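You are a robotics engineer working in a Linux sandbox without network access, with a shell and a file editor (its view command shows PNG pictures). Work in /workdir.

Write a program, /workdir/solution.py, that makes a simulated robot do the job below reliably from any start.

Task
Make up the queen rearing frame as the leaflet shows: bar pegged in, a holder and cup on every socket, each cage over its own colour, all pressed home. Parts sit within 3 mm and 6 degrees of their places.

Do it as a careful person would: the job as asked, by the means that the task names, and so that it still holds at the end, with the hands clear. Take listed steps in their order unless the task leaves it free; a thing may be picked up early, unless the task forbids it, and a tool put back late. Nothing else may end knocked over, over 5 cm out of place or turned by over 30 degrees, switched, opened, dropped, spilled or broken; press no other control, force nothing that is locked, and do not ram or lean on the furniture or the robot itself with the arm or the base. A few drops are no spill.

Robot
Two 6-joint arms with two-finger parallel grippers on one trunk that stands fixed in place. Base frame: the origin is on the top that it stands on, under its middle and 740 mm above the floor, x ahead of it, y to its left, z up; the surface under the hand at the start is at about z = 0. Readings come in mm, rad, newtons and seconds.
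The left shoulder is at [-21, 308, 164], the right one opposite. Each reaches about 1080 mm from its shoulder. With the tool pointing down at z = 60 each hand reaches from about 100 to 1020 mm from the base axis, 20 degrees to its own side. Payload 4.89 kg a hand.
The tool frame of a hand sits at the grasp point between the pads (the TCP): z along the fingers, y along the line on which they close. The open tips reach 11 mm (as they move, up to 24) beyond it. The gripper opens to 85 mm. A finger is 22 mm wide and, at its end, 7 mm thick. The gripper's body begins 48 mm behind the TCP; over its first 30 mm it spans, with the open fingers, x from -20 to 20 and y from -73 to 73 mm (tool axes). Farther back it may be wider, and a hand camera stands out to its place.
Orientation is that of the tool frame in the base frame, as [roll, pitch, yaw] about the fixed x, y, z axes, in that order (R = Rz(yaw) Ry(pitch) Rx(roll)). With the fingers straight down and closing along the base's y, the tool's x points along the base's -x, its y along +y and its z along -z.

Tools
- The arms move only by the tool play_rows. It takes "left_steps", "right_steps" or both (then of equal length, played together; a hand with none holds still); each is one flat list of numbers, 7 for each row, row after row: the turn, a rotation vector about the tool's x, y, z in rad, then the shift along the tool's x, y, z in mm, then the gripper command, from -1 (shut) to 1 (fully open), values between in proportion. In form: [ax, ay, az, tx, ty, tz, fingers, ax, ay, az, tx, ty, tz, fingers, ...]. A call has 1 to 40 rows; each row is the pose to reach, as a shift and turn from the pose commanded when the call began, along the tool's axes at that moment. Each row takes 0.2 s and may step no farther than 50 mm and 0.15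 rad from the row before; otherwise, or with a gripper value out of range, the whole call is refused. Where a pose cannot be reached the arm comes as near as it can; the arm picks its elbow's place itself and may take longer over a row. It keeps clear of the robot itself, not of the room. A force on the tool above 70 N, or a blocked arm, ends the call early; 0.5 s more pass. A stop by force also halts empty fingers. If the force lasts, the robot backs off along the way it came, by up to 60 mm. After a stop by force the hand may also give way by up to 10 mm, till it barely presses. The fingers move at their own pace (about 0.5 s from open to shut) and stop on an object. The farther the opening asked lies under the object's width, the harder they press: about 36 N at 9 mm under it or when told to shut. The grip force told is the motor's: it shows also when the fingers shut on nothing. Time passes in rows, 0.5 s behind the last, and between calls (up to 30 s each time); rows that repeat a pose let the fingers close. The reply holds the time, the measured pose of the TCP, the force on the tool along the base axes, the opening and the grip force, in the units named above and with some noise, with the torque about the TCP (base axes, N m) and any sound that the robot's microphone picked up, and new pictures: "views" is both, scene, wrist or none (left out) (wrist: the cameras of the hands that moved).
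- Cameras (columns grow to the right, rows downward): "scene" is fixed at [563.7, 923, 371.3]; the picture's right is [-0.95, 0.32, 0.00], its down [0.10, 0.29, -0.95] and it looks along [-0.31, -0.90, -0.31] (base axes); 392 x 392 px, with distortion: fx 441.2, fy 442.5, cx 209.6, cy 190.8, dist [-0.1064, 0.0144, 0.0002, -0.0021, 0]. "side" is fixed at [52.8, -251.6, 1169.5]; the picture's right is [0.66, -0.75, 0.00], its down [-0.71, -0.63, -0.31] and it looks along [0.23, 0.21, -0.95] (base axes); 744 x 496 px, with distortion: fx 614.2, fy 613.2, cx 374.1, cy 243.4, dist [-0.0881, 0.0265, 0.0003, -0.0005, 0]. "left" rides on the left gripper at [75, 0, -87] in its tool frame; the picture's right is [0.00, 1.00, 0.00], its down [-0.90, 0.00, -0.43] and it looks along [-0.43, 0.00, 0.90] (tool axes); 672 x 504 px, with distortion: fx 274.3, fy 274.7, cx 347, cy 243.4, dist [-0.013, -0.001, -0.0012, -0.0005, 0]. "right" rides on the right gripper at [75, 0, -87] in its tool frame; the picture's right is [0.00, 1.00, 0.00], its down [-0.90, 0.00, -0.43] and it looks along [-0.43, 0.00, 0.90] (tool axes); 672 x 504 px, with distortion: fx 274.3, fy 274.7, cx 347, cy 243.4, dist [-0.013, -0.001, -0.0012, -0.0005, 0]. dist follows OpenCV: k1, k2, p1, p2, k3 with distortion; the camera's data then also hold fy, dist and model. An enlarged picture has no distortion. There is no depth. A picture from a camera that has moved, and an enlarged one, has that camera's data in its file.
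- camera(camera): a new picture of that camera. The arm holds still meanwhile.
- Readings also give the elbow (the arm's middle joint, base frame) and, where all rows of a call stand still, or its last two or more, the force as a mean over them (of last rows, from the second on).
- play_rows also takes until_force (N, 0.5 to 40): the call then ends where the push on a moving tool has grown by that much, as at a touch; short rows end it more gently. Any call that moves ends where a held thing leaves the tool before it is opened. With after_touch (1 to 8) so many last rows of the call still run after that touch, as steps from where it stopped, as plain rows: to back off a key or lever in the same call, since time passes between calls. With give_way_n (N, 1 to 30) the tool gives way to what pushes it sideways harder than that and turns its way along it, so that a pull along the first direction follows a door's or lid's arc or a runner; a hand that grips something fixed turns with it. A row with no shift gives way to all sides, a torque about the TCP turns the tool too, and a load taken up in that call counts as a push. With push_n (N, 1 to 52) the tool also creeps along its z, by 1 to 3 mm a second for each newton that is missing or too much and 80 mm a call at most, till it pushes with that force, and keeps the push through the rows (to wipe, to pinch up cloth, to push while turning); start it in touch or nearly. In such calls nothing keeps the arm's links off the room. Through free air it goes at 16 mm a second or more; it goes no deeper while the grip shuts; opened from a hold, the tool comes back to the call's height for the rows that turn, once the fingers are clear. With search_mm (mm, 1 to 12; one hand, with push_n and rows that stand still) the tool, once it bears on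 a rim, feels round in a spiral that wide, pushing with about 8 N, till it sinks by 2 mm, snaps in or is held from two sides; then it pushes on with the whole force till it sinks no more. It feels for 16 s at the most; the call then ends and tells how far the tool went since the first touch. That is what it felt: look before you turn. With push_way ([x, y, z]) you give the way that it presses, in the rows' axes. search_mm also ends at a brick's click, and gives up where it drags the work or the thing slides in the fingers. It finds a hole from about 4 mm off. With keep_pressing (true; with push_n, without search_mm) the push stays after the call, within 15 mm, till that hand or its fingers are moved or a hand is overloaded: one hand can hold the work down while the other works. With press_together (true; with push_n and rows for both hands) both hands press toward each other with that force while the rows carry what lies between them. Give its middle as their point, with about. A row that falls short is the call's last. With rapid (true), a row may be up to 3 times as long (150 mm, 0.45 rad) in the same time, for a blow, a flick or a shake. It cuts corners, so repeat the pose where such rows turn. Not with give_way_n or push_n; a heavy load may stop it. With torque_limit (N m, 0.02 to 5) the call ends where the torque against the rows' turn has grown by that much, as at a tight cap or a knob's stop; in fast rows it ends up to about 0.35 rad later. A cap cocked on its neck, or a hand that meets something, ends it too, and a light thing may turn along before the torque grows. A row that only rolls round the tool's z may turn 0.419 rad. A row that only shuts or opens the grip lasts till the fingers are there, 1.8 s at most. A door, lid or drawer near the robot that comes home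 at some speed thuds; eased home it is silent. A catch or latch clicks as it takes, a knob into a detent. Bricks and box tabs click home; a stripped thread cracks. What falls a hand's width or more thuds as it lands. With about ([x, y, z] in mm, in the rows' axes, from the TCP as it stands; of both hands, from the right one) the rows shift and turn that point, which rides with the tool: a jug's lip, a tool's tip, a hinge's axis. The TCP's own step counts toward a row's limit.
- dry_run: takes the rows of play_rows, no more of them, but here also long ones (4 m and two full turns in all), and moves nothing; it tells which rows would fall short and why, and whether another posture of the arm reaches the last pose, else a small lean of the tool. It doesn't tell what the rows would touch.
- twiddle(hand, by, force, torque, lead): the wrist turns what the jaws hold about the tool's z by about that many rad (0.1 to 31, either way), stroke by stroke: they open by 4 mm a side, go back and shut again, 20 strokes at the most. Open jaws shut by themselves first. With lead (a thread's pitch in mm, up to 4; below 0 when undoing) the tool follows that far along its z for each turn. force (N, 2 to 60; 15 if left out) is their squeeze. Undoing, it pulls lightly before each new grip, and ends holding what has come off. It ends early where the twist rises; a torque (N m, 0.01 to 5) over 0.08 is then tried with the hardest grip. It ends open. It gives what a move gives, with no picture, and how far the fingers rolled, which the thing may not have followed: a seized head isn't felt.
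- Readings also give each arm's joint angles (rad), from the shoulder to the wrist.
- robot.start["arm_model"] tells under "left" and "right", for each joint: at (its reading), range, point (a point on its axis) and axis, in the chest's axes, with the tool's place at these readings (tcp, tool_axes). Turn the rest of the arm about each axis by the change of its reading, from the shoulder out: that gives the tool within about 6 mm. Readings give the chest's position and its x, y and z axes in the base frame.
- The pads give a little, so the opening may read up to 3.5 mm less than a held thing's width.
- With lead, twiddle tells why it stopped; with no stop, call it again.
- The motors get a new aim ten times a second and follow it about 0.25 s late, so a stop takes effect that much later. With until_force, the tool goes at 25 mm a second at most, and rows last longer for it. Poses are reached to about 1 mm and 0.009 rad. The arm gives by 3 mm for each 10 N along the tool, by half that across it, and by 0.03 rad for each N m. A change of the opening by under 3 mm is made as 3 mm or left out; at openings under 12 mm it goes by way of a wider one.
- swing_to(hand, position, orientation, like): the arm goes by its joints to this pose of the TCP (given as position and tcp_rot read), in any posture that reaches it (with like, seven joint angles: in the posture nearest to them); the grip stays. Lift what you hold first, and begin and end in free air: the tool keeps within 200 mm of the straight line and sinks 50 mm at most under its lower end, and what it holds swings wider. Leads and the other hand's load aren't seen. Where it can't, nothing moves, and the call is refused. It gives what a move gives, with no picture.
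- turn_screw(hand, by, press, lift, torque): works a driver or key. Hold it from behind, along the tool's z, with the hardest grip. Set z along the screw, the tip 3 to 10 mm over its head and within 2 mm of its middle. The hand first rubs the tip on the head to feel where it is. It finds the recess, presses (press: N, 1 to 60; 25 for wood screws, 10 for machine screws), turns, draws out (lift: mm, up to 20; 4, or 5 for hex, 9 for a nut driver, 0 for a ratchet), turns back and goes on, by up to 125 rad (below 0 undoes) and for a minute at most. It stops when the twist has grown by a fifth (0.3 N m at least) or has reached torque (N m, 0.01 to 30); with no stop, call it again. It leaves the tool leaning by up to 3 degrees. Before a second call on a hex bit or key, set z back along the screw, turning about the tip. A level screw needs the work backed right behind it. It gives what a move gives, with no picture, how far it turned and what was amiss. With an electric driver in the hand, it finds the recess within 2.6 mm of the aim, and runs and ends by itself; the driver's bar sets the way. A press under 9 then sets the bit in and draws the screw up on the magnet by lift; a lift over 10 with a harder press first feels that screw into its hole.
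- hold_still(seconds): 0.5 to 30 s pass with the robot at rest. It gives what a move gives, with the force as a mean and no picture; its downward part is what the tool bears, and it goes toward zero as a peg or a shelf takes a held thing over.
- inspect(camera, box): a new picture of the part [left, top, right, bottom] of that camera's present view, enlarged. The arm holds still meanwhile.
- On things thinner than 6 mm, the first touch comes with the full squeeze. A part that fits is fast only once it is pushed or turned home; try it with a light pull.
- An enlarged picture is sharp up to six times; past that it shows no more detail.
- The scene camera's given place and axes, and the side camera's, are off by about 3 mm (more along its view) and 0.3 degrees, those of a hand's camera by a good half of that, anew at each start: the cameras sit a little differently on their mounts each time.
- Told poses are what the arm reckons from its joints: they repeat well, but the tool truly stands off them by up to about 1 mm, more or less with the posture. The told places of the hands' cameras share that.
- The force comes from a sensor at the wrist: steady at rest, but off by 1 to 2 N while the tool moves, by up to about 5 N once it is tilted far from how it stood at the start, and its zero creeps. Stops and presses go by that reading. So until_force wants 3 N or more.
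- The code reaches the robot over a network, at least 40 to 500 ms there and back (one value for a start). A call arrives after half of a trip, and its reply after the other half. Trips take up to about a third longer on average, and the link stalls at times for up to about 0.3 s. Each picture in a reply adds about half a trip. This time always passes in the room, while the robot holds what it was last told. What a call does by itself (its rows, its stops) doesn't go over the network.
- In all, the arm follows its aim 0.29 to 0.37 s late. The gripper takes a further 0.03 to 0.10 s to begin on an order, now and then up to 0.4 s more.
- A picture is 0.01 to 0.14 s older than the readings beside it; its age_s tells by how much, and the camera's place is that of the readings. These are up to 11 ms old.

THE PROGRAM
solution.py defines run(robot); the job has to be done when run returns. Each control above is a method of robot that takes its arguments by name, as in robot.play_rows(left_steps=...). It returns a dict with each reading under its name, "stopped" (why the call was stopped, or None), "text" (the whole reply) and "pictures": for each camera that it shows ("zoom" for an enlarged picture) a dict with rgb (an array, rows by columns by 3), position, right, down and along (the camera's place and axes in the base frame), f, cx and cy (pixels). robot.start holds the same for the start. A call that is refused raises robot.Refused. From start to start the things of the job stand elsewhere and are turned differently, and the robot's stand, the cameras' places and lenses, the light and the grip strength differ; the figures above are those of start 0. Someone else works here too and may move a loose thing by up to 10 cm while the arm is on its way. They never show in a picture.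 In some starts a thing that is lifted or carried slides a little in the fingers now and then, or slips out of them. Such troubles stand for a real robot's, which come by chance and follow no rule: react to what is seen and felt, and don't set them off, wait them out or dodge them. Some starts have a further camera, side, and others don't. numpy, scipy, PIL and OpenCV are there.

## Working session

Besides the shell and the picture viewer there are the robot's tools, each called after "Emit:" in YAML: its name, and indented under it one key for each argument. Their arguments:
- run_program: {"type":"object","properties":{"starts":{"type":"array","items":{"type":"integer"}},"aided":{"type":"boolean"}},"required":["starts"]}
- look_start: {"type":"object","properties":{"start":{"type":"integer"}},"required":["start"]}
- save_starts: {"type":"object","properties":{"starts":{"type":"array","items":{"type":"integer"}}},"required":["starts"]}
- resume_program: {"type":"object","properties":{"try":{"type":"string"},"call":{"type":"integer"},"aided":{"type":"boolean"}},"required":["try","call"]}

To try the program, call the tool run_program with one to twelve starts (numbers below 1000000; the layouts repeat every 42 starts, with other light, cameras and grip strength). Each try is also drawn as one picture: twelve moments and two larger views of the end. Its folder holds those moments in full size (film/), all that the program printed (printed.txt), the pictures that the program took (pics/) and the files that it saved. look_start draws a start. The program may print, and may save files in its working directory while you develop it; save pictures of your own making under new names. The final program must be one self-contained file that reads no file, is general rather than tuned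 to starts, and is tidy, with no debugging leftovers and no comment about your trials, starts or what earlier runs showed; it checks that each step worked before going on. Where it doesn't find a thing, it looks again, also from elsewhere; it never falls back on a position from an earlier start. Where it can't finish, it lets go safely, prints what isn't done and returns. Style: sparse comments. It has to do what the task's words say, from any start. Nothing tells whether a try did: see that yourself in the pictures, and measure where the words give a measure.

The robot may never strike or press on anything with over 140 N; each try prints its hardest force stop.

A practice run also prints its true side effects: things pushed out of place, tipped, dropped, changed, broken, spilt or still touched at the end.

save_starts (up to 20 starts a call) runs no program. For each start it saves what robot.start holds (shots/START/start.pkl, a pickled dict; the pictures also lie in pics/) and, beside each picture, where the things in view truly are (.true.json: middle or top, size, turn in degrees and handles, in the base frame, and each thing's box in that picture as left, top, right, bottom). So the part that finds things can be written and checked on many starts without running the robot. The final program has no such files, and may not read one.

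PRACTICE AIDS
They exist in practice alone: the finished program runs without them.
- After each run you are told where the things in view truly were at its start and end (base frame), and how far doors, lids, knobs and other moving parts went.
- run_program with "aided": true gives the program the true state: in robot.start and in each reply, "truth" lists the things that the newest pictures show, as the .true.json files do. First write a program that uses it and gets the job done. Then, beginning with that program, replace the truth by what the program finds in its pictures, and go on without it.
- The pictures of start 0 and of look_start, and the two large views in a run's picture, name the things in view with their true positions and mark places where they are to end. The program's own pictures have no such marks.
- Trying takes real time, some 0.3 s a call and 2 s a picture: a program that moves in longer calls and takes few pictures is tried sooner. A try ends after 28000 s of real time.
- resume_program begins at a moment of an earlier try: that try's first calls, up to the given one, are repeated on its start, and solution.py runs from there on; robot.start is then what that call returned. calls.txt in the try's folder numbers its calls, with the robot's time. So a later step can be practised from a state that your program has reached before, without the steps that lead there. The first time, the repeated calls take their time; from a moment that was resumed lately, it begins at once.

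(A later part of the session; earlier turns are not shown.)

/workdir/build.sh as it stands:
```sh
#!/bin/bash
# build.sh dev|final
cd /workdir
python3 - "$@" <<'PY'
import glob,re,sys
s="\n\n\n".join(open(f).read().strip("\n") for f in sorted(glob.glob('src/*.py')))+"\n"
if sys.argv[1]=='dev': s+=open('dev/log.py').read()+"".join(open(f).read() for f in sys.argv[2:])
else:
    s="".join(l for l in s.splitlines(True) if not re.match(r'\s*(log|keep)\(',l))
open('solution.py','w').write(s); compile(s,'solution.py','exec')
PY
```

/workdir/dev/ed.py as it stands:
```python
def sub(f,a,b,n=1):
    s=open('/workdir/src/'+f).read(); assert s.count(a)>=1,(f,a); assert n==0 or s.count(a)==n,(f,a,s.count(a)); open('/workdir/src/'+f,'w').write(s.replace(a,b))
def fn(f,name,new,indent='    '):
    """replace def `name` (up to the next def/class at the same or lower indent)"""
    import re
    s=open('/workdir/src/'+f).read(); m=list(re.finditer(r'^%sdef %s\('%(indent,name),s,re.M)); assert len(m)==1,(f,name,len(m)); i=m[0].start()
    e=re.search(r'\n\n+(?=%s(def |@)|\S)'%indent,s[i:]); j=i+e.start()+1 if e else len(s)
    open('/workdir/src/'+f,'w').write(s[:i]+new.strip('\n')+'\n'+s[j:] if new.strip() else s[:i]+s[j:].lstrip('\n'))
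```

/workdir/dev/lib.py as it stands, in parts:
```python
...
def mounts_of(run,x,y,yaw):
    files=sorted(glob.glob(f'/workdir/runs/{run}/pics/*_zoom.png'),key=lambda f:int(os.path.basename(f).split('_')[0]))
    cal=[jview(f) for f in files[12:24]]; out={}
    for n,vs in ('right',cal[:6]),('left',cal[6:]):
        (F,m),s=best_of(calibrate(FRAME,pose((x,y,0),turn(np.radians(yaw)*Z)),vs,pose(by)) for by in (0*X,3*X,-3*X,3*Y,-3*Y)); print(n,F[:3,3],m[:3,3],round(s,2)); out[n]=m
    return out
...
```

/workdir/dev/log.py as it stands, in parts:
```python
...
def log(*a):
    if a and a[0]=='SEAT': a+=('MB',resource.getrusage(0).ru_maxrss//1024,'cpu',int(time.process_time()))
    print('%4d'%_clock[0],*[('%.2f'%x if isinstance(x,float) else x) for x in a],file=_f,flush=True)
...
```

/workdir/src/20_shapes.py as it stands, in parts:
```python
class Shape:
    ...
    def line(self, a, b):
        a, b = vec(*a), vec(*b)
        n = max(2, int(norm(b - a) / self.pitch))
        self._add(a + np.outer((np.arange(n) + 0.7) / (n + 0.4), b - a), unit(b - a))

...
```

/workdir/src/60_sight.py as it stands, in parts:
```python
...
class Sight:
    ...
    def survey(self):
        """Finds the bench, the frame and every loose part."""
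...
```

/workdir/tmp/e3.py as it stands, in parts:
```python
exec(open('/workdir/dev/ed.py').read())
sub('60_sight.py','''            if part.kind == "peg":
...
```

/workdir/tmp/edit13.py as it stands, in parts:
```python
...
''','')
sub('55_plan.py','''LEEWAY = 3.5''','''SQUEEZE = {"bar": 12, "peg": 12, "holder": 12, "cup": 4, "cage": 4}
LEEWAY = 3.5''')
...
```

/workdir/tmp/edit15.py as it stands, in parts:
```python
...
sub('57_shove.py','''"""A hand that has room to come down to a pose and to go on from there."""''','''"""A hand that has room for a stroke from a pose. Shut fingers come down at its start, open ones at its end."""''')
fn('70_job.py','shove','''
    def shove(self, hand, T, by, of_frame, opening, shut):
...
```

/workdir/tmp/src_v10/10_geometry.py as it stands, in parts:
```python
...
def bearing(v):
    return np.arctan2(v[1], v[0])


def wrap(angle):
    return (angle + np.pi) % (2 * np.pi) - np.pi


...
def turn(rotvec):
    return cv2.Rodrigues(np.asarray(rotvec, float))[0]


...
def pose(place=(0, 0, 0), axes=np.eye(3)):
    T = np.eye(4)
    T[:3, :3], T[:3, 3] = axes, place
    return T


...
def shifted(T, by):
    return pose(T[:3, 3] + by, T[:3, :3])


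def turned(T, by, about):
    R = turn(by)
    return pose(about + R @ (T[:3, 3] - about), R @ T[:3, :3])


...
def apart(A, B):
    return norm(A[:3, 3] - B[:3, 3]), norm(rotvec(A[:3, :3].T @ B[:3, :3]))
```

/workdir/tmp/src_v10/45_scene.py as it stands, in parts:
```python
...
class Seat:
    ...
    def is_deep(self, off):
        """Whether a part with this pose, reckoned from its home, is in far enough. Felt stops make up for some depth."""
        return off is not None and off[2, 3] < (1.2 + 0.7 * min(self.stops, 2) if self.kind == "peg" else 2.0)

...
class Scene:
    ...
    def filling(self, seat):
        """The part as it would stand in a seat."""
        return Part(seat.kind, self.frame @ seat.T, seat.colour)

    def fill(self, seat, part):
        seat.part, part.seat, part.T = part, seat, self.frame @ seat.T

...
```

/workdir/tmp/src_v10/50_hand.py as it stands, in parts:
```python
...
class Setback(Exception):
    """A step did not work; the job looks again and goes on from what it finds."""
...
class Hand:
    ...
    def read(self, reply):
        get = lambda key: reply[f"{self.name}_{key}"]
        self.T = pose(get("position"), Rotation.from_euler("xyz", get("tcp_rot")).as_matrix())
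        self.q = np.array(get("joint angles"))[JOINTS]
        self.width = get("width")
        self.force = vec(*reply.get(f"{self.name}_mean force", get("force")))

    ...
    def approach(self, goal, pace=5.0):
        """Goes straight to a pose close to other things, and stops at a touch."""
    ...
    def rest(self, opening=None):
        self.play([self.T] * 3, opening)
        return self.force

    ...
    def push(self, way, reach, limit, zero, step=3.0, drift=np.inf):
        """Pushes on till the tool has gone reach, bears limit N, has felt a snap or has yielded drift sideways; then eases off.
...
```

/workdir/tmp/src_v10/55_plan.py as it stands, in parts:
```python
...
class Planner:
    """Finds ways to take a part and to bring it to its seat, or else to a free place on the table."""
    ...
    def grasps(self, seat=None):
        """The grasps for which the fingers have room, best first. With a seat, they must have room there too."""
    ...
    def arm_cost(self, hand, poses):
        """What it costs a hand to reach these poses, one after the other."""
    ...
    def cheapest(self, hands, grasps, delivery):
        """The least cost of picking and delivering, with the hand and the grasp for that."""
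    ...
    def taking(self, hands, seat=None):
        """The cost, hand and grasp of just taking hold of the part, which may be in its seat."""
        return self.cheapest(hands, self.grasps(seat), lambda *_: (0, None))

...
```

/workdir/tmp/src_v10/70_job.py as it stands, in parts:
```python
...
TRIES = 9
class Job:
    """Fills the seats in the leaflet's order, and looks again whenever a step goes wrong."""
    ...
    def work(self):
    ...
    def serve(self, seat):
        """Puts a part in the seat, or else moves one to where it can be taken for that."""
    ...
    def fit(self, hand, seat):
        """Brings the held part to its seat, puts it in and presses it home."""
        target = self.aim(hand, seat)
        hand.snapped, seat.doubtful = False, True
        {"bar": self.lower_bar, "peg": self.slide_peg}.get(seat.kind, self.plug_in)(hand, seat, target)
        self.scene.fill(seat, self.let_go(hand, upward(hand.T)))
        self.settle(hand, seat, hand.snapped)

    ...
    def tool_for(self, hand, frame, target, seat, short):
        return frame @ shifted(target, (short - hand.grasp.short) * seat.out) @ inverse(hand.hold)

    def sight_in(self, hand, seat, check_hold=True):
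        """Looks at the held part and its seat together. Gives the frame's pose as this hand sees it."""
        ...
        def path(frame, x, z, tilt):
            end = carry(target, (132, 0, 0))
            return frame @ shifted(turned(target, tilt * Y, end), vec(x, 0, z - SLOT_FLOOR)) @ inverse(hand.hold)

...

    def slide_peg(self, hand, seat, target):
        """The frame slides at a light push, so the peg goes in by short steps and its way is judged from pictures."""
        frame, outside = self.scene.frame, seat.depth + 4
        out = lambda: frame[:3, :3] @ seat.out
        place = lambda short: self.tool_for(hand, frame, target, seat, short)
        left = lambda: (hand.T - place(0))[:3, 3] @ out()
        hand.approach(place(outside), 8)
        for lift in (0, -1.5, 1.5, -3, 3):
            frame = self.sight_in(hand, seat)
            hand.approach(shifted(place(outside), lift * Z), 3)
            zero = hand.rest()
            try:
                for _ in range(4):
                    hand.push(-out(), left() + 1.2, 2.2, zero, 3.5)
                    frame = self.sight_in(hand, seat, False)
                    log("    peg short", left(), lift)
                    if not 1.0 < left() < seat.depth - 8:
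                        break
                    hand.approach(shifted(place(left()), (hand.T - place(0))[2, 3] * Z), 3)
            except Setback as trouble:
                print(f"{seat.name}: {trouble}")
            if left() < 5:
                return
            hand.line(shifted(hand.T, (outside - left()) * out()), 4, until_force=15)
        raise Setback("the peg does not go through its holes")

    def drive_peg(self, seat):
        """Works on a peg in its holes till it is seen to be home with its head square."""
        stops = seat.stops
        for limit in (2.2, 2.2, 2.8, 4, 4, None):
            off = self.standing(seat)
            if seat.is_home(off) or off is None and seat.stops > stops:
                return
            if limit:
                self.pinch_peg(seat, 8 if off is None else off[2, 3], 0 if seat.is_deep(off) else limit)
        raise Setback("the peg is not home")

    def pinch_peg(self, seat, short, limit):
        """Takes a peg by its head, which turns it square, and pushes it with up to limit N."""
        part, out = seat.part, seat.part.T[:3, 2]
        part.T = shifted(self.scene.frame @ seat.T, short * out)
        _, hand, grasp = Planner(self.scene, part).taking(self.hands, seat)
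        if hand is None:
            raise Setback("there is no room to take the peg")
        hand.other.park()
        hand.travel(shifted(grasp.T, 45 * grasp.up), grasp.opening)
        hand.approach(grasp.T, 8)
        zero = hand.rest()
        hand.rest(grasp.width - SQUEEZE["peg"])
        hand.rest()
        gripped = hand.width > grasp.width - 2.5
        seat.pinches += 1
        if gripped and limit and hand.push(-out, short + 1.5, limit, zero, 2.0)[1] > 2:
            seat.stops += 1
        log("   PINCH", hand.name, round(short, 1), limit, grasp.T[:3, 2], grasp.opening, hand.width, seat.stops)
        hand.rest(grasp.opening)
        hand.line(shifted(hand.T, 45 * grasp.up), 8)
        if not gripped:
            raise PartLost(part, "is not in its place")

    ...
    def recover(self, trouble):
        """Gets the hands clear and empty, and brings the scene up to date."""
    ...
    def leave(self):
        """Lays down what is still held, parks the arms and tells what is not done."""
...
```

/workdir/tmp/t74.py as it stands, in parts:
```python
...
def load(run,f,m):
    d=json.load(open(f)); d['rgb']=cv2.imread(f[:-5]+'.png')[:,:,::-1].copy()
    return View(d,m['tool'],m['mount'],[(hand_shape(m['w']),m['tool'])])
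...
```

```bash
cd /workdir && grep -n "taking" src/*.py; cat > tmp/e4.py <<'E'
exec(open('/workdir/dev/ed.py').read())
fn('70_job.py','slide_peg','''    def slide_peg(self, hand, seat, target):
        """The frame slides at a light push, so the peg goes in by short steps and its way is judged from pictures."""
        first = frame = self.scene.frame
        outside = seat.depth + 4
        out = lambda: frame[:3, :3] @ seat.out
        place = lambda short: self.tool_for(hand, frame, target, seat, short)
        left = lambda: (hand.T - place(0))[:3, 3] @ out()
        shoved = lambda since: apart(frame @ seat.T, since @ seat.T)[0]
        hand.approach(place(outside), 8)
        for lift in (0, -1.5, 1.5, -3, 3):
            before = frame = self.sight_in(hand, seat)
            hand.approach(shifted(place(outside), lift * Z), 3)
            zero = hand.rest()
            try:
                for stroke in [16] + [outside] * 4:
                    hand.push(-out(), min(left() + 1.2, stroke), 2.2, zero, 3.5)
                    frame = self.sight_in(hand, seat, False)
                    log("    peg short", left(), lift, shoved(before))
                    if not 1.0 < left() < seat.depth - 8 or shoved(before) > 6:
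                        break
                    hand.approach(shifted(place(left()), (hand.T - place(0))[2, 3] * Z), 3)
            except Setback as trouble:
                print(f"{seat.name}: {trouble}")
            if left() < 5:
                return
            hand.line(shifted(hand.T, (outside - left()) * out()), 4, until_force=15)
            if shoved(first) > 15:
                break
        raise Setback("the peg does not go through its holes")
''')
sub('70_job.py','''                self.pinch_peg(seat, 8 if off is None else off[2, 3], 0 if seat.is_deep(off) else limit)
''','''                self.pinch_peg(seat, pose(8 * Z) if off is None else off, 0 if seat.is_deep(off) else limit)
''')
sub('70_job.py','''    def pinch_peg(self, seat, short, limit):
        """Takes a peg by its head, which turns it square, and pushes it with up to limit N."""
        part, out = seat.part, seat.part.T[:3, 2]
        part.T = shifted(self.scene.frame @ seat.T, short * out)
        _, hand, grasp = Planner(self.scene, part).taking(self.hands, seat)
        if hand is None:
            raise Setback("there is no room to take the peg")
''','''    def pinch_peg(self, seat, off, limit):
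        """Takes a peg that stands this far off its home by the head, turns it toward square, and pushes it with up to limit N."""
        part, out, short, spin = seat.part, seat.part.T[:3, 2], off[2, 3], wrap(4 * bearing(off[:3, 0])) / 4
        for roll in np.clip([spin, -np.sign(spin), 0], -0.4, 0.4) if abs(spin) > 0.2 else [0]:
            part.T = self.scene.frame @ seat.T @ pose(short * Z, turn(roll * Z))
            _, hand, grasp = Planner(self.scene, part).taking(self.hands, seat, -roll * out)
            if hand:
                break
        else:
            raise Setback("there is no room to take the peg")
''')
sub('70_job.py','''        seat.pinches += 1
        if gripped and limit and''','''        seat.pinches += not roll
        if gripped and roll:
            hand.line(turned(hand.T, -roll * out, part.middle), 6, until_force=7)
        elif gripped and limit and''')
sub('70_job.py','''round(short, 1), limit,''','''round(short, 1), limit, spin, roll,''')
fn('55_plan.py','taking','''    def taking(self, hands, seat=None, twist=0 * Z):
        """The cost, hand and grasp of just taking hold of the part, which may be in its seat, and twisting it."""
        twisting = lambda hand, grasp: (self.arm_cost(hand, [turned(grasp.T, twist, self.part.middle)]) if twist.any() else 0, None)
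        return self.cheapest(hands, self.grasps(seat), twisting)
''')
E
python3 tmp/e4.py; cat dev/e50.py; grep -n "" runs/062_start241/calls.txt | sed -n '1235,1275p' | cut -c1-150; cat runs/062_start241/printed.txt
```

```text
src/55_plan.py:202:    def taking(self, hands, seat=None):
src/55_plan.py:203:        """The cost, hand and grasp of just taking hold of the part, which may be in its seat."""
src/57_shove.py:101:            if after.taking(self.hands)[0] < np.inf:
src/70_job.py:281:        _, hand, grasp = Planner(self.scene, part).taking(self.hands, seat)


def fresh(robot,n):
    job=Job(robot); sc=job.scene; ts=job.sight.take_stock
    def first(ov):
        for s in sc.seats[:n]: p=sc.filling(s); sc.parts.append(p); sc.fill(s,p)
        job.sight.take_stock=ts; ts(ov)
    job.sight.take_stock=first; job.survey()
    return job
def run(robot):
    job=fresh(robot,6); S=job.scene.seats; S[6].doubtful=True
    def do(seats):
      for seat in seats:
        while not seat.part and seat.tries<TRIES:
            seat.tries+=1; log('SEAT',seat.name,seat.tries)
            try: job.serve(seat)
            except Setback as e: log('SETBACK',e); job.recover(e)
    def probe(seats):
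        for seat in seats:
            n=len(job.scene.parts); log('PROBE',seat.name); r=job.standing(seat); log('RESULT',r is not None,len(job.scene.parts)-n); del job.scene.parts[n:]
    do(S[6:7]); probe(S[7:8]); do(S[7:8]); probe(S[8:13]); do(S[8:11]); probe(S[13:16])
    job.leave()
1235:1235 2567.2 s play_rows
1236:1236 2569.0 s play_rows
1237:1237 2570.8 s play_rows
1238:1238 2572.6 s play_rows
1239:1239 2575.0 s play_rows
1240:1240 2576.9 s play_rows
1241:1241 2579.4 s play_rows
1242:1242 2579.7 s inspect
1243:1243 2582.9 s play_rows
1244:1244 2583.2 s inspect
1245:1245 2593.7 s play_rows
1246:1246 2594.0 s inspect
1247:1247 2598.0 s play_rows
1248:1248 2598.3 s inspect
1249:1249 2608.0 s play_rows
1250:1250 2608.3 s inspect
1251:1251 2612.2 s play_rows
1252:1252 2612.6 s inspect
1253:1253 2625.4 s play_rows
1254:1254 2627.0 s play_rows
1255:1255 2629.0 s play_rows
1256:1256 2635.5 s play_rows
1257:1257 2638.4 s play_rows
1258:1258 2639.8 s play_rows
1259:1259 2641.2 s play_rows
1260:1260 2642.7 s play_rows
1261:1261 2644.5 s play_rows
1262:1262 2646.1 s play_rows
1263:1263 2647.9 s play_rows
1264:1264 2650.2 s play_rows
1265:1265 2652.2 s play_rows
1266:1266 2655.4 s play_rows
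1267:1267 2655.7 s inspect
1268:1268 2659.3 s play_rows
1269:1269 2659.7 s inspect
1270:1270 2668.4 s play_rows
1271:1271 2670.6 s play_rows
1272:1272 2673.6 s play_rows
1273:1273 2675.0 s play_rows
1274:1274 2676.3 s play_rows
1275:1275 2678.0 s play_rows
the peg at the white end: the peg is not home; looking again
the peg at the white end: the peg is not home; looking again
the peg at the white end: the peg is not home; looking again
the peg at the white end: the peg is not home; looking again
the peg at the white end: the peg is not home; looking again
the peg at the white end: the peg is not home; looking again
the peg at the white end: the peg is not home; looking again
the peg at the white end: the peg is not home; looking again
the peg at the white end: the peg is not home; looking again
Not done: the peg at the white end
```

```bash
cd /workdir && cat > dev/fresh.py <<'E'


def fresh(robot,n):
    job=Job(robot); sc=job.scene; mv=sc.move_frame
    def first(T):
        mv(T); sc.move_frame=mv
        for s in sc.seats[:n]: p=sc.filling(s); sc.parts.append(p); sc.fill(s,p)
    sc.move_frame=first; job.survey()
    return job
def do(job,seats):
    for seat in seats:
        while not seat.part and seat.tries<TRIES:
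            seat.tries+=1; log('SEAT',seat.name,seat.tries)
            try: job.serve(seat)
            except Setback as e: log('SETBACK',e); print(e); job.recover(e)
E
cat > dev/e51.py <<'E'
def run(robot):
    job=fresh(robot,18); job.survey=lambda:None
    job.work(); job.leave()
E
./build.sh dev dev/fresh.py dev/e51.py
```

```text
(no output)
```

Emit:
resume_program:
  try: "062_start241"
  call: 1251

```text
start 241: the program ran to its end; ended at 3257 s after 230 calls; force stops 0; side effects: none; picture: runs/063_start241/film.png
truly, at the start (base frame, mm): rearing frame middle [353.0, 23.0, 41.0], turned 44.0 degrees; cell bar middle [468.0, 349.0, 19.0], turned -171.0 degrees; locking peg middle [350.0, 472.0, 12.0], turned 125.0 degrees; locking peg middle [438.0, 290.0, 15.0], turned -107.0 degrees; cell cup middle [339.0, -362.0, 17.0], turned -152.0 degrees; cell cup middle [311.0, -151.0, 17.0], turned -7.0 degrees; cell cup middle [309.0, -407.0, 17.0], turned -85.0 degrees; cell cup middle [413.0, -447.0, 9.0], turned -33.0 degrees; cell cup middle [416.0, -324.0, 17.0], turned 92.0 degrees; cup holder middle [261.0, 415.0, 16.0], turned -48.0 degrees; queen cage middle [468.0, -273.0, 20.0], turned -46.0 degrees; cup holder middle [244.0, 352.0, 16.0], turned -8.0 degrees; queen cage middle [389.0, -377.0, 20.0], turned 139.0 degrees; cup holder middle [116.0, 263.0, 8.0], turned 106.0 degrees; queen cage middle [372.0, -183.0, 20.0], turned -129.0 degrees; cup holder middle [278.0, 267.0, 16.0], turned 35.0 degrees
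truly, at the end (base frame, mm): rearing frame middle [352.0, 27.0, 41.0], turned 44.0 degrees; cell bar middle [352.0, 27.0, 61.0], turned 44.0 degrees; locking peg middle [445.0, 108.0, 66.0], turned -34.0 degrees; locking peg middle [271.0, -63.0, 66.0], turned 136.0 degrees; cell cup middle [352.0, 26.0, 88.0], turned -135.0 degrees; cell cup middle [320.0, -4.0, 88.0], turned -22.0 degrees; cell cup middle [289.0, -35.0, 88.0], turned 29.0 degrees; cell cup middle [383.0, 57.0, 88.0], turned -122.0 degrees; cup holder middle [383.0, 57.0, 76.0], turned 87.0 degrees; queen cage middle [289.0, -35.0, 99.0], turned -14.0 degrees; cup holder middle [320.0, -4.0, 76.0], turned 14.0 degrees; queen cage middle [321.0, -4.0, 99.0], turned -43.0 degrees; queen cage middle [352.0, 27.0, 99.0], turned -43.0 degrees; cup holder middle [289.0, -35.0, 76.0], turned 56.0 degrees; queen cage middle [383.0, 57.0, 99.0], turned -80.0 degrees; queen cage middle [415.0, 88.0, 99.0], turned -85.0 degrees
The frame is made up.
```

```bash
cd /workdir; grep -v "view " runs/063_start241/log.txt | grep -v "  frame " | cut -c1-170 | tail -50
```

```text
2708    slots 0.44 0.18
2753 calibrate left 6 [352.5  26.7   0. ] [ 4.3  0.6 -4.9] 0.65
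2753    slots 0.41 0.15
2753    mat [380.3 336.7  -0. ] -0.10 0.63
2753    mat [ 380.1 -275.1   -0. ] -0.04 0.54
2774   patch orange [458.  91.] 20 [('cup', 0.0, 0.0), ('peg', 0.0, 0.0)]
2787   patch orange [271.  -9.] 20 [('cup', 0.22, 0.14), ('peg', 0.11, 0.03)]
2815   patch orange [295. -70.] 19 [('cup', 0.07, 0.03), ('peg', 0.15, 0.02)]
2824     stands [-0.4 -1.   1.3] [ 0.2 -0.1 -0. ] 0.72
2832     stands [-0.1 -0.2  0.1] [ 0.1 -0.1  0. ] 0.80
2836     stands [-0.   0.  -0.4] [-0.1 -0.1  0. ] 0.81
2839     stands [-0.1  0.  -0.3] [-0. -0.  0.] 0.80
2857     stands [-0.1  0.  -0.1] [-0.2 -0.2  0. ] 0.70
2866     stands [2.  1.  1.5] [ 0.5 -1.2 -0.5] 0.57
2880     stands [-0.1  1.1  0.4] [ 0.6  1.3 -0.6] 0.70
2895     stands [-0.3  0.6  1.8] [ 0.7  1.  41.1] 0.53
2909     stands [-0.3  0.6  1.8] [ 0.7  0.8 40.4] 0.53
2946    PINCH right 1.80 2.20 0.71 0.40 [ 0.1  0.4 -0.9] 23.00 14.10 0
2959     stands [0.1 0.7 1.9] [ 0.5  0.6 -1.3] 0.55
2982       push 3.40 [-0.   0.   0.2] 14.10 
2984       push 2.20 [ 1.9 -2.7  0.3] 14.10 
2985    PINCH right 1.90 2.20 -0.02 0 [-0.2  0.2 -1. ] 23.00 14.10 1
2999     stands [2.5 0.4 2.1] [-0.  -1.8 -0.4] 0.52
3022       push 3.60 [-0.  0.  0.] 14.10 
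3023       push 2.40 [ 1.9 -2.6  0.6] 14.10 
3025    PINCH right 2.10 2.80 -0.01 0 [-0.2  0.2 -1. ] 23.00 14.10 2
3038     stands [ 0.3  0.6 -0.4] [ 0.7 -0.1 -1.8] 0.53
3046     stands [-0.4 -0.9  1.1] [ 0.2 -0.1 -0. ] 0.72
3069     stands [-0.1 -0.2  0.2] [ 0.1 -0.1  0. ] 0.80
3073     stands [-0.   0.  -0.4] [-0.1 -0.1  0. ] 0.81
3077     stands [-0.1 -0.  -0.2] [ 0. -0.  0.] 0.79
3091     stands [-0.2 -0.  -0.1] [-0.1 -0.1  0. ] 0.71
3100     stands [1.9 0.9 1.5] [ 0.4 -1.2 -0.4] 0.60
3114     stands [0.8 0.9 0.3] [0.2 0.2 0.3] 0.66
3129     stands [0.6 0.8 0.4] [ 0.8  0.1 -1.2] 0.62
3137     stands [-0.6 -0.5  0.7] [-0.2 -0.2 -0. ] 0.75
3141     stands [-0.2 -0.2  0.3] [-0.1 -0.2  0. ] 0.83
3145     stands [-0.2 -0.3  0.2] [-0.2 -0.1  0. ] 0.83
3149     stands [-0.1 -0.2  0. ] [-0.2 -0.1  0. ] 0.82
3153     stands [-0.2 -0.  -0.1] [-0.1 -0.2  0. ] 0.71
3163     stands [1.7 1.  1.5] [ 0.5 -0.9 -0.4] 0.59
3177     stands [1.  1.1 0.3] [ 0.6 -0.3 -0.4] 0.60
3192     stands [-0.5  0.6  0.3] [0.5 1.8 1. ] 0.63
3200     stands [-0.6 -0.5  0.8] [-0.2 -0.2 -0. ] 0.74
3204     stands [-0.2 -0.3  0.3] [-0.1 -0.2 -0. ] 0.83
3208     stands [-0.1 -0.2  0.1] [-0.2 -0.1  0. ] 0.84
3213     stands [-0.1 -0.2  0. ] [-0.2 -0.1  0. ] 0.82
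3217     stands [-0.2 -0.1 -0. ] [-0.2 -0.1  0. ] 0.71
3227     stands [0.  0.9 0.5] [ 0.4  1.  -0.5] 0.65
3243     stands [1.  0.8 0. ] [ 0.7  0.  -1.1] 0.62
```

```bash
cd /workdir && grep calibrate runs/063_start241/log.txt; python3 - <<'E'
import sys; sys.path.insert(0,'/workdir/dev')
from lib import *
mounts_of('062_start241',353,23,44)
E
grep -h "calibrate" runs/05[36]_*/log.txt | awk '{$1="";print}' | cut -c1-80 | head -50; awk '$1>=3085 && $1<=3130' runs/063_start241/log.txt | cut -c1-150
```

```text
2708 calibrate right 6 [353.1  26.5  -0.1] [ 1.4 -1.2  2.9] 0.64
2753 calibrate left 6 [352.5  26.7   0. ] [ 4.3  0.6 -4.9] 0.65
right [353.28  22.91  -0.01] [ 1.22 -1.43  2.65] 0.82
left [352.98  23.24  -0.09] [ 4.57  0.63 -4.94] 0.77
 calibrate right 6 [309.6 37.9 -0.1] [ 0.8 0.2 -1. ] 0.78
 calibrate left 6 [308.7 37.2 0. ] [-1.7 1.3 2.4] 0.77
 calibrate right 6 [374.3 148. -0.3] [ 0.7 -1.3 1. ] 0.78
 calibrate left 6 [373.8 148.5 0.2] [ 1.3 -0.1 -2.3] 0.77
 calibrate right 6 [370.2 130.3 0. ] [ 1.7 -1.3 4.4] 0.72
 calibrate left 6 [370.1 129.9 -0.1] [-0.2 0.8 0.1] 0.76
 calibrate right 6 [370.6 34.1 0.2] [-0. 0.6 3.4] 0.80
 calibrate left 6 [371.3 33.3 -0.1] [ 0.4 -0.2 0.5] 0.79
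 calibrate right 6 [357.6 -69.3 0. ] [ 2.7 -1.6 1.5] 0.78
 calibrate left 6 [357.4 -68.6 -0.1] [ 0.5 -0. 1.7] 0.79
 calibrate right 6 [347.5 -87.3 -0. ] [ 1.8 -0.8 1.8] 0.73
 calibrate left 6 [347.9 -87. 0. ] [-1.2 -0.5 5.8] 0.77
 calibrate right 6 [328.1 -94.8 -0.2] [ 2.8 1.1 -0.7] 0.73
 calibrate left 6 [328.2 -94.5 -0.3] [1.1 0.5 3.9] 0.75
 calibrate right 6 [374.6 -79.3 -0.1] [0.2 1. 1.4] 0.10
 calibrate right 6 [381.6 -49.3 -0.2] [-0.7 -0.3 4.5] 0.79
 calibrate left 6 [382.1 -49.4 0. ] [0.5 0.9 1.2] 0.77
 calibrate right 6 [ 316.5 -114.9 -0.1] [-1.1 -0.7 5. ] 0.74
 calibrate left 6 [ 316.6 -114.8 -0.2] [ 2.1 -0.7 -0.2] 0.77
 calibrate right 6 [379. -64.2 -0.2] [ 1.3 1.1 -3.1] 0.83
 calibrate left 6 [379.3 -64.5 0.1] [-0.4 0.5 2.2] 0.77
 calibrate right 6 [311.6 -58. 0.3] [ 0. -1.6 3.1] 0.77
 calibrate left 6 [310.8 -58. -0.1] [-0.5 -0.7 -0.9] 0.84
 RAISED the right arm fell short in look calibrate
 RAISED the right arm fell short in look calibrate
 calibrate right 5 [318.6 129.4 0.1] [ 0.9 -1.3 1.8] 0.72
 calibrate left 6 [318.3 128.8 -0.2] [ 0.4 -0.1 0.9] 0.66
 calibrate right 6 [ 320. -120. -0.1] [-1.5 -0.1 3.4] 0.78
 calibrate left 6 [ 320.4 -120. 0.2] [-0.4 0.1 3.3] 0.77
 calibrate right 6 [354. 23. 0.] [-0.8 -0.8 3.1] 0.83
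 calibrate left 6 [353. 22.6 0. ] [1.3 1.5 2.8] 0.78
 calibrate right 6 [348.3 154.6 -0.3] [-0.4 0.7 -0.4] 0.78
 calibrate left 6 [348.3 154.7 0. ] [ 2.8 -2.3 1.3] 0.80
 calibrate right 6 [337.1 -67.1 -0.2] [ 1. -0.1 1.2] 0.74
 calibrate left 6 [336.7 -66.7 -0.2] [-1.1 -1.2 4.9] 0.80
 calibrate right 6 [370.2 129.4 -0.1] [ 0.9 -3.5 3.6] 0.82
 calibrate left 6 [371.1 130.1 0.1] [1.2 1.1 2.6] 0.73
 calibrate right 6 [307.1 142.4 -0.5] [-0.4 -0.9 2.5] 0.74
 calibrate left 6 [307.4 142.9 -0. ] [-1.6 -1.3 2.8] 0.77
 calibrate right 6 [310.1 39.9 0.1] [1.6 1. 2.6] 0.76
 calibrate left 6 [310.3 39.6 -0.2] [0.9 0.2 0.4] 0.72
 calibrate right 6 [412. 137.7 -0.3] [ 0.6 -0.3 -1.2] 0.73
 calibrate left 6 [412.3 137.7 -0. ] [-0. -0.4 1.5] 0.78
 calibrate right 6 [355.6 167.2 0.1] [ 0.3 -1.3 2. ] 0.60
 calibrate left 6 [355.2 167.2 -0. ] [1.7 0.4 3.1] 0.74
 calibrate right 6 [364.3 172.1 0. ] [-1.7 1.6 2.1] 0.80
 calibrate left 6 [363.5 171.5 -0.3] [ 2.2 -1.5 1.2] 0.80
 calibrate right 6 [310.1 165.5 -0.1] [-0.8 -0. 1.4] 0.76
 calibrate left 6 [310. 165.7 -0. ] [ 1.5 -0.2 2.1] 0.77
 calibrate right 6 [425.9 25.4 -0.1] [-1.2 0.1 3.9] 0.78
3091         view 65 look call 174
3091     frame [0.4 0.  0.2] -0.08 0.70
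3091     stands [-0.2 -0.  -0.1] [-0.1 -0.1  0. ] 0.71
3097         view 66 look call 176
3100         view 67 look call 178
3100     frame [-0.3  0.7 -0.5] 0.15 0.76
3100     stands [1.9 0.9 1.5] [ 0.4 -1.2 -0.4] 0.60
3110         view 68 look call 180
3114         view 69 look call 182
3114     frame [ 0.1 -0.3 -0.1] -0.04 0.76
3114     stands [0.8 0.9 0.3] [0.2 0.2 0.3] 0.66
3124         view 70 look call 184
3129         view 71 look call 186
3129     frame [ 0.1  0.3 -0.2] -0.02 0.74
3129     stands [0.6 0.8 0.4] [ 0.8  0.1 -1.2] 0.62
```

```bash
cd /workdir && sed -n '405,440p' runs/062_start242/calls.txt | tr '\n' ';'; cat runs/062_start242/printed.txt | head; ls runs/062_start242/pics | grep png | awk -F_ '$1>425 && $1<470' | tr '\n' ' '; python3 -c "
import json;print(json.load(open('runs/062_start242/pics/454_zoom.json')))"; cat > dev/e52.py <<'E'
def run(robot):
    job=fresh(robot,2); do(job,job.scene.seats[2:3]); job.leave()
E
./build.sh dev dev/fresh.py dev/e52.py
```

```text
405 823.5 s play_rows;406 823.7 s inspect;407 837.3 s play_rows;408 837.5 s inspect;409 842.1 s play_rows;410 846.0 s play_rows;411 848.4 s play_rows;412 851.7 s play_rows;413 853.6 s play_rows;414 856.3 s play_rows;415 856.5 s inspect;416 859.8 s play_rows;417 860.0 s inspect;418 865.8 s play_rows;419 866.0 s inspect;420 870.5 s play_rows;421 875.5 s play_rows;422 878.3 s play_rows;423 879.6 s play_rows;424 880.9 s play_rows;425 882.4 s play_rows;426 884.1 s play_rows;427 885.6 s play_rows;428 887.2 s play_rows;429 889.5 s play_rows;430 891.4 s play_rows;431 893.7 s play_rows;432 893.9 s inspect;433 894.3 s camera;434 896.5 s play_rows;435 896.7 s inspect;436 902.9 s play_rows;437 905.4 s play_rows;438 905.6 s inspect;439 915.3 s play_rows;440 919.9 s play_rows;the peg at the blue end: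 the left hand met something; looking again
the peg at the blue end: the peg is not in its place; looking again
the peg at the blue end: no such part is to be seen; looking again
the peg at the blue end: no such part is to be seen; looking again
the peg at the blue end: no such part is to be seen; looking again
the peg at the blue end: no such part is to be seen; looking again
Not done: the peg at the blue end
434_zoom.png 435_left.png 444_zoom.png 445_left.png 450_zoom.png 452_zoom.png 454_zoom.png 462_zoom.png 464_zoom.png 466_zoom.png {'position': [201.1, 145.5, 249.0], 'right': [-0.0038, 1.0, 0.0008], 'down': [0.9223, 0.0031, 0.3866], 'along': [0.3866, 0.0022, -0.9223], 'f': 861.7, 'cx': 337.4, 'cy': 467.5, 'age_s': 0.029}
```

Emit:
resume_program:
  try: "062_start242"
  call: 414

```text
start 242: the program ran to its end; ended at 1570 s after 357 calls; force stops 0; side effects: none; picture: runs/064_start242/film.png
truly, at the start (base frame, mm): rearing frame middle [348.0, 155.0, 41.0], turned 161.0 degrees; cell bar middle [506.0, 385.0, 19.0], turned 10.0 degrees; locking peg middle [532.0, 521.0, 7.0], turned 5.0 degrees; locking peg middle [543.0, 452.0, 10.0], turned -81.0 degrees; cell cup middle [316.0, -36.0, 17.0], turned -37.0 degrees; cell cup middle [414.0, -310.0, 17.0], turned -91.0 degrees; cell cup middle [332.0, -293.0, 17.0], turned -151.0 degrees; cell cup middle [302.0, -167.0, 17.0], turned -54.0 degrees; cell cup middle [373.0, -291.0, 17.0], turned 42.0 degrees; cup holder middle [250.0, 524.0, 16.0], turned 39.0 degrees; queen cage middle [381.0, -127.0, 20.0], turned -118.0 degrees; cup holder middle [176.0, 484.0, 8.0], turned 76.0 degrees; queen cage middle [464.0, -215.0, 20.0], turned -105.0 degrees; cup holder middle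 [200.0, 457.0, 8.0], turned -16.0 degrees; queen cage middle [496.0, -24.0, 17.0], turned 30.0 degrees; cup holder middle [246.0, 327.0, 16.0], turned -30.0 degrees
truly, at the end (base frame, mm): rearing frame middle [334.0, 127.0, 41.0], turned 175.0 degrees; cell bar middle [333.0, 126.0, 61.0], turned 175.0 degrees; locking peg middle [212.0, 145.0, 66.0], turned 175.0 degrees; locking peg middle [457.0, 124.0, 66.0], turned 175.0 degrees; cell cup middle [316.0, -36.0, 17.0], turned -37.0 degrees; cell cup middle [414.0, -310.0, 17.0], turned -91.0 degrees; cell cup middle [332.0, -293.0, 17.0], turned -151.0 degrees; cell cup middle [302.0, -167.0, 17.0], turned -54.0 degrees; cell cup middle [373.0, -291.0, 17.0], turned 42.0 degrees; cup holder middle [250.0, 524.0, 16.0], turned 39.0 degrees; queen cage middle [381.0, -127.0, 20.0], turned -118.0 degrees; cup holder middle [176.0, 484.0, 8.0], turned 76.0 degrees; queen cage middle [464.0, -215.0, 20.0], turned -105.0 degrees; cup holder middle [200.0, 457.0, 8.0], turned -16.0 degrees; queen cage middle [496.0, -24.0, 17.0], turned 30.0 degrees; cup holder middle [246.0, 327.0, 16.0], turned -30.0 degrees
Not done: the holder on blue, the holder on green, the holder on red, the holder on yellow, the holder on white, the cup on blue, the cup on green, the cup on red, the cup on yellow, the cup on white, the cage on blue, the cage on green, the cage on red, the cage on yellow, the cage on white
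```

```bash
cd /workdir; grep -v "view " runs/064_start242/log.txt | grep -v "  push " | cut -c1-190 | awk '/peg/||f{print} /SEAT/{f=1}' | tail -60
```

```text
1263   patch orange [228. 170.] 117 [('cup', 0.31, 0.59), ('peg', 0.66, 0.36)]
1263      -> peg [227.5 166.4  40.6] [-0. -0. -1.]
1274   patch orange [316. -37.] 42 [('cup', 0.91, 0.64), ('peg', 0.0, 0.0)]
1309   patch orange [ 415. -311.] 75 [('cup', 0.67, 0.85), ('peg', 0.0, 0.0)]
1317   patch orange [ 374. -291.] 63 [('cup', 0.7, 0.91), ('peg', 0.0, 0.0)]
1323   patch orange [ 332. -293.] 58 [('cup', 0.83, 0.84), ('peg', 0.0, 0.0)]
1347   patch orange [ 303. -168.] 75 [('cup', 0.81, 0.84), ('peg', 0.0, 0.0)]
1355 SEAT the peg at the blue end 1 MB 236 cpu 82
1355     direct inf
1355     staging 8.92
1355    pick peg [227.5 166.4  40.6] [-0. -0. -1.] left tool [-0.3 -0.6 -0.7] hold [ 0.7 -0.   0.7] [-21.2   0.    2.7] open 9.00 short 0.00
1374     follow [-0.1 -0.1  0.1] 0.10 0.72
1380     follow [-0.  -0.2  0. ] 1.10 0.68
1389     grip [ 0.5 -0.   0.1] 6.00 [-1.4  3.5  2.6]
1391    staging to [246.9  -3.9  26.2] [-0.3  0.6 -0.7]
1425   patch white [265.  66.] 131 [('holder', 0.0, 0.0), ('cage', 0.0, 0.0)]
1433   patch orange [425.  91.] 36 [('cup', 0.1, 0.03), ('peg', 0.18, 0.0)]
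1446   patch orange [238.  17.] 225 [('cup', 0.31, 0.85), ('peg', 0.77, 0.81)]
1446      -> peg [240.    9.7   6.3] [-0.4  0.9 -0. ]
1446 SEAT the peg at the blue end 2 MB 236 cpu 98
1446     direct 1.61
1446    pick peg [240.    9.7   6.3] [-0.4  0.9 -0. ] left tool [-0. -0. -1.] hold [ 1.  0. -0.] [-55.5   0.   20. ] open 9.00 short 0
1455     follow [0.2 0.  0.3] 0.40 0.79
1461     follow [-0.1 -0.1  0.1] 0.10 0.75
1467     grip [-0.2 -0.   0.2] 13.90 [-0.3  1.   1. ]
1471     in hand [ 0.   0.  -0.3] -0.10 0.66
1471     frame [-0.5 -0.1  0.3] -0.05 0.78
1476     in hand [-0.1 -0.2 -0.3] -0.00 0.53
1476        wide [-0.1 -0.2 -0.3] -0.00 0.63
1476     frame [ 0.5 -0.1  0.2] 0.08 0.86
1492     frame [-0.1 -0.1 -0. ] 0.05 0.83
1492     peg short 28.52 0 0.27
1514     frame [-0.5 -0.5  0.4] 0.18 0.77
1514     peg short -0.24 0 1.15
1528     frame [ 0.2 -0.2  0.1] -0.02 0.70
1528     stands [0.1 0.3 1.9] [0.1 0.8 0. ] 0.67
1550    PINCH left 1.90 2.20 0.00 0 [-0. -0. -1.] 23.00 13.90 1
1562     frame [-0.1 -0.1  0.2] 0.33 0.74
1562     stands [0.3 0.4 0.2] [ 0.4 -0.3 -0.4] 0.65
```

```bash
cd /workdir && ./build.sh final && python3 dev/lint.py; cp solution.py tmp/final_v4.py; wc -l solution.py; free -m
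```

```text
unused top ['run']
unused attrs set()
2429 lines; longest 140 over 140: 0
2429 solution.py
               total        used        free      shared  buff/cache   available
Mem:            3984         473        3441          13         366        3511
Swap:              0           0           0
```

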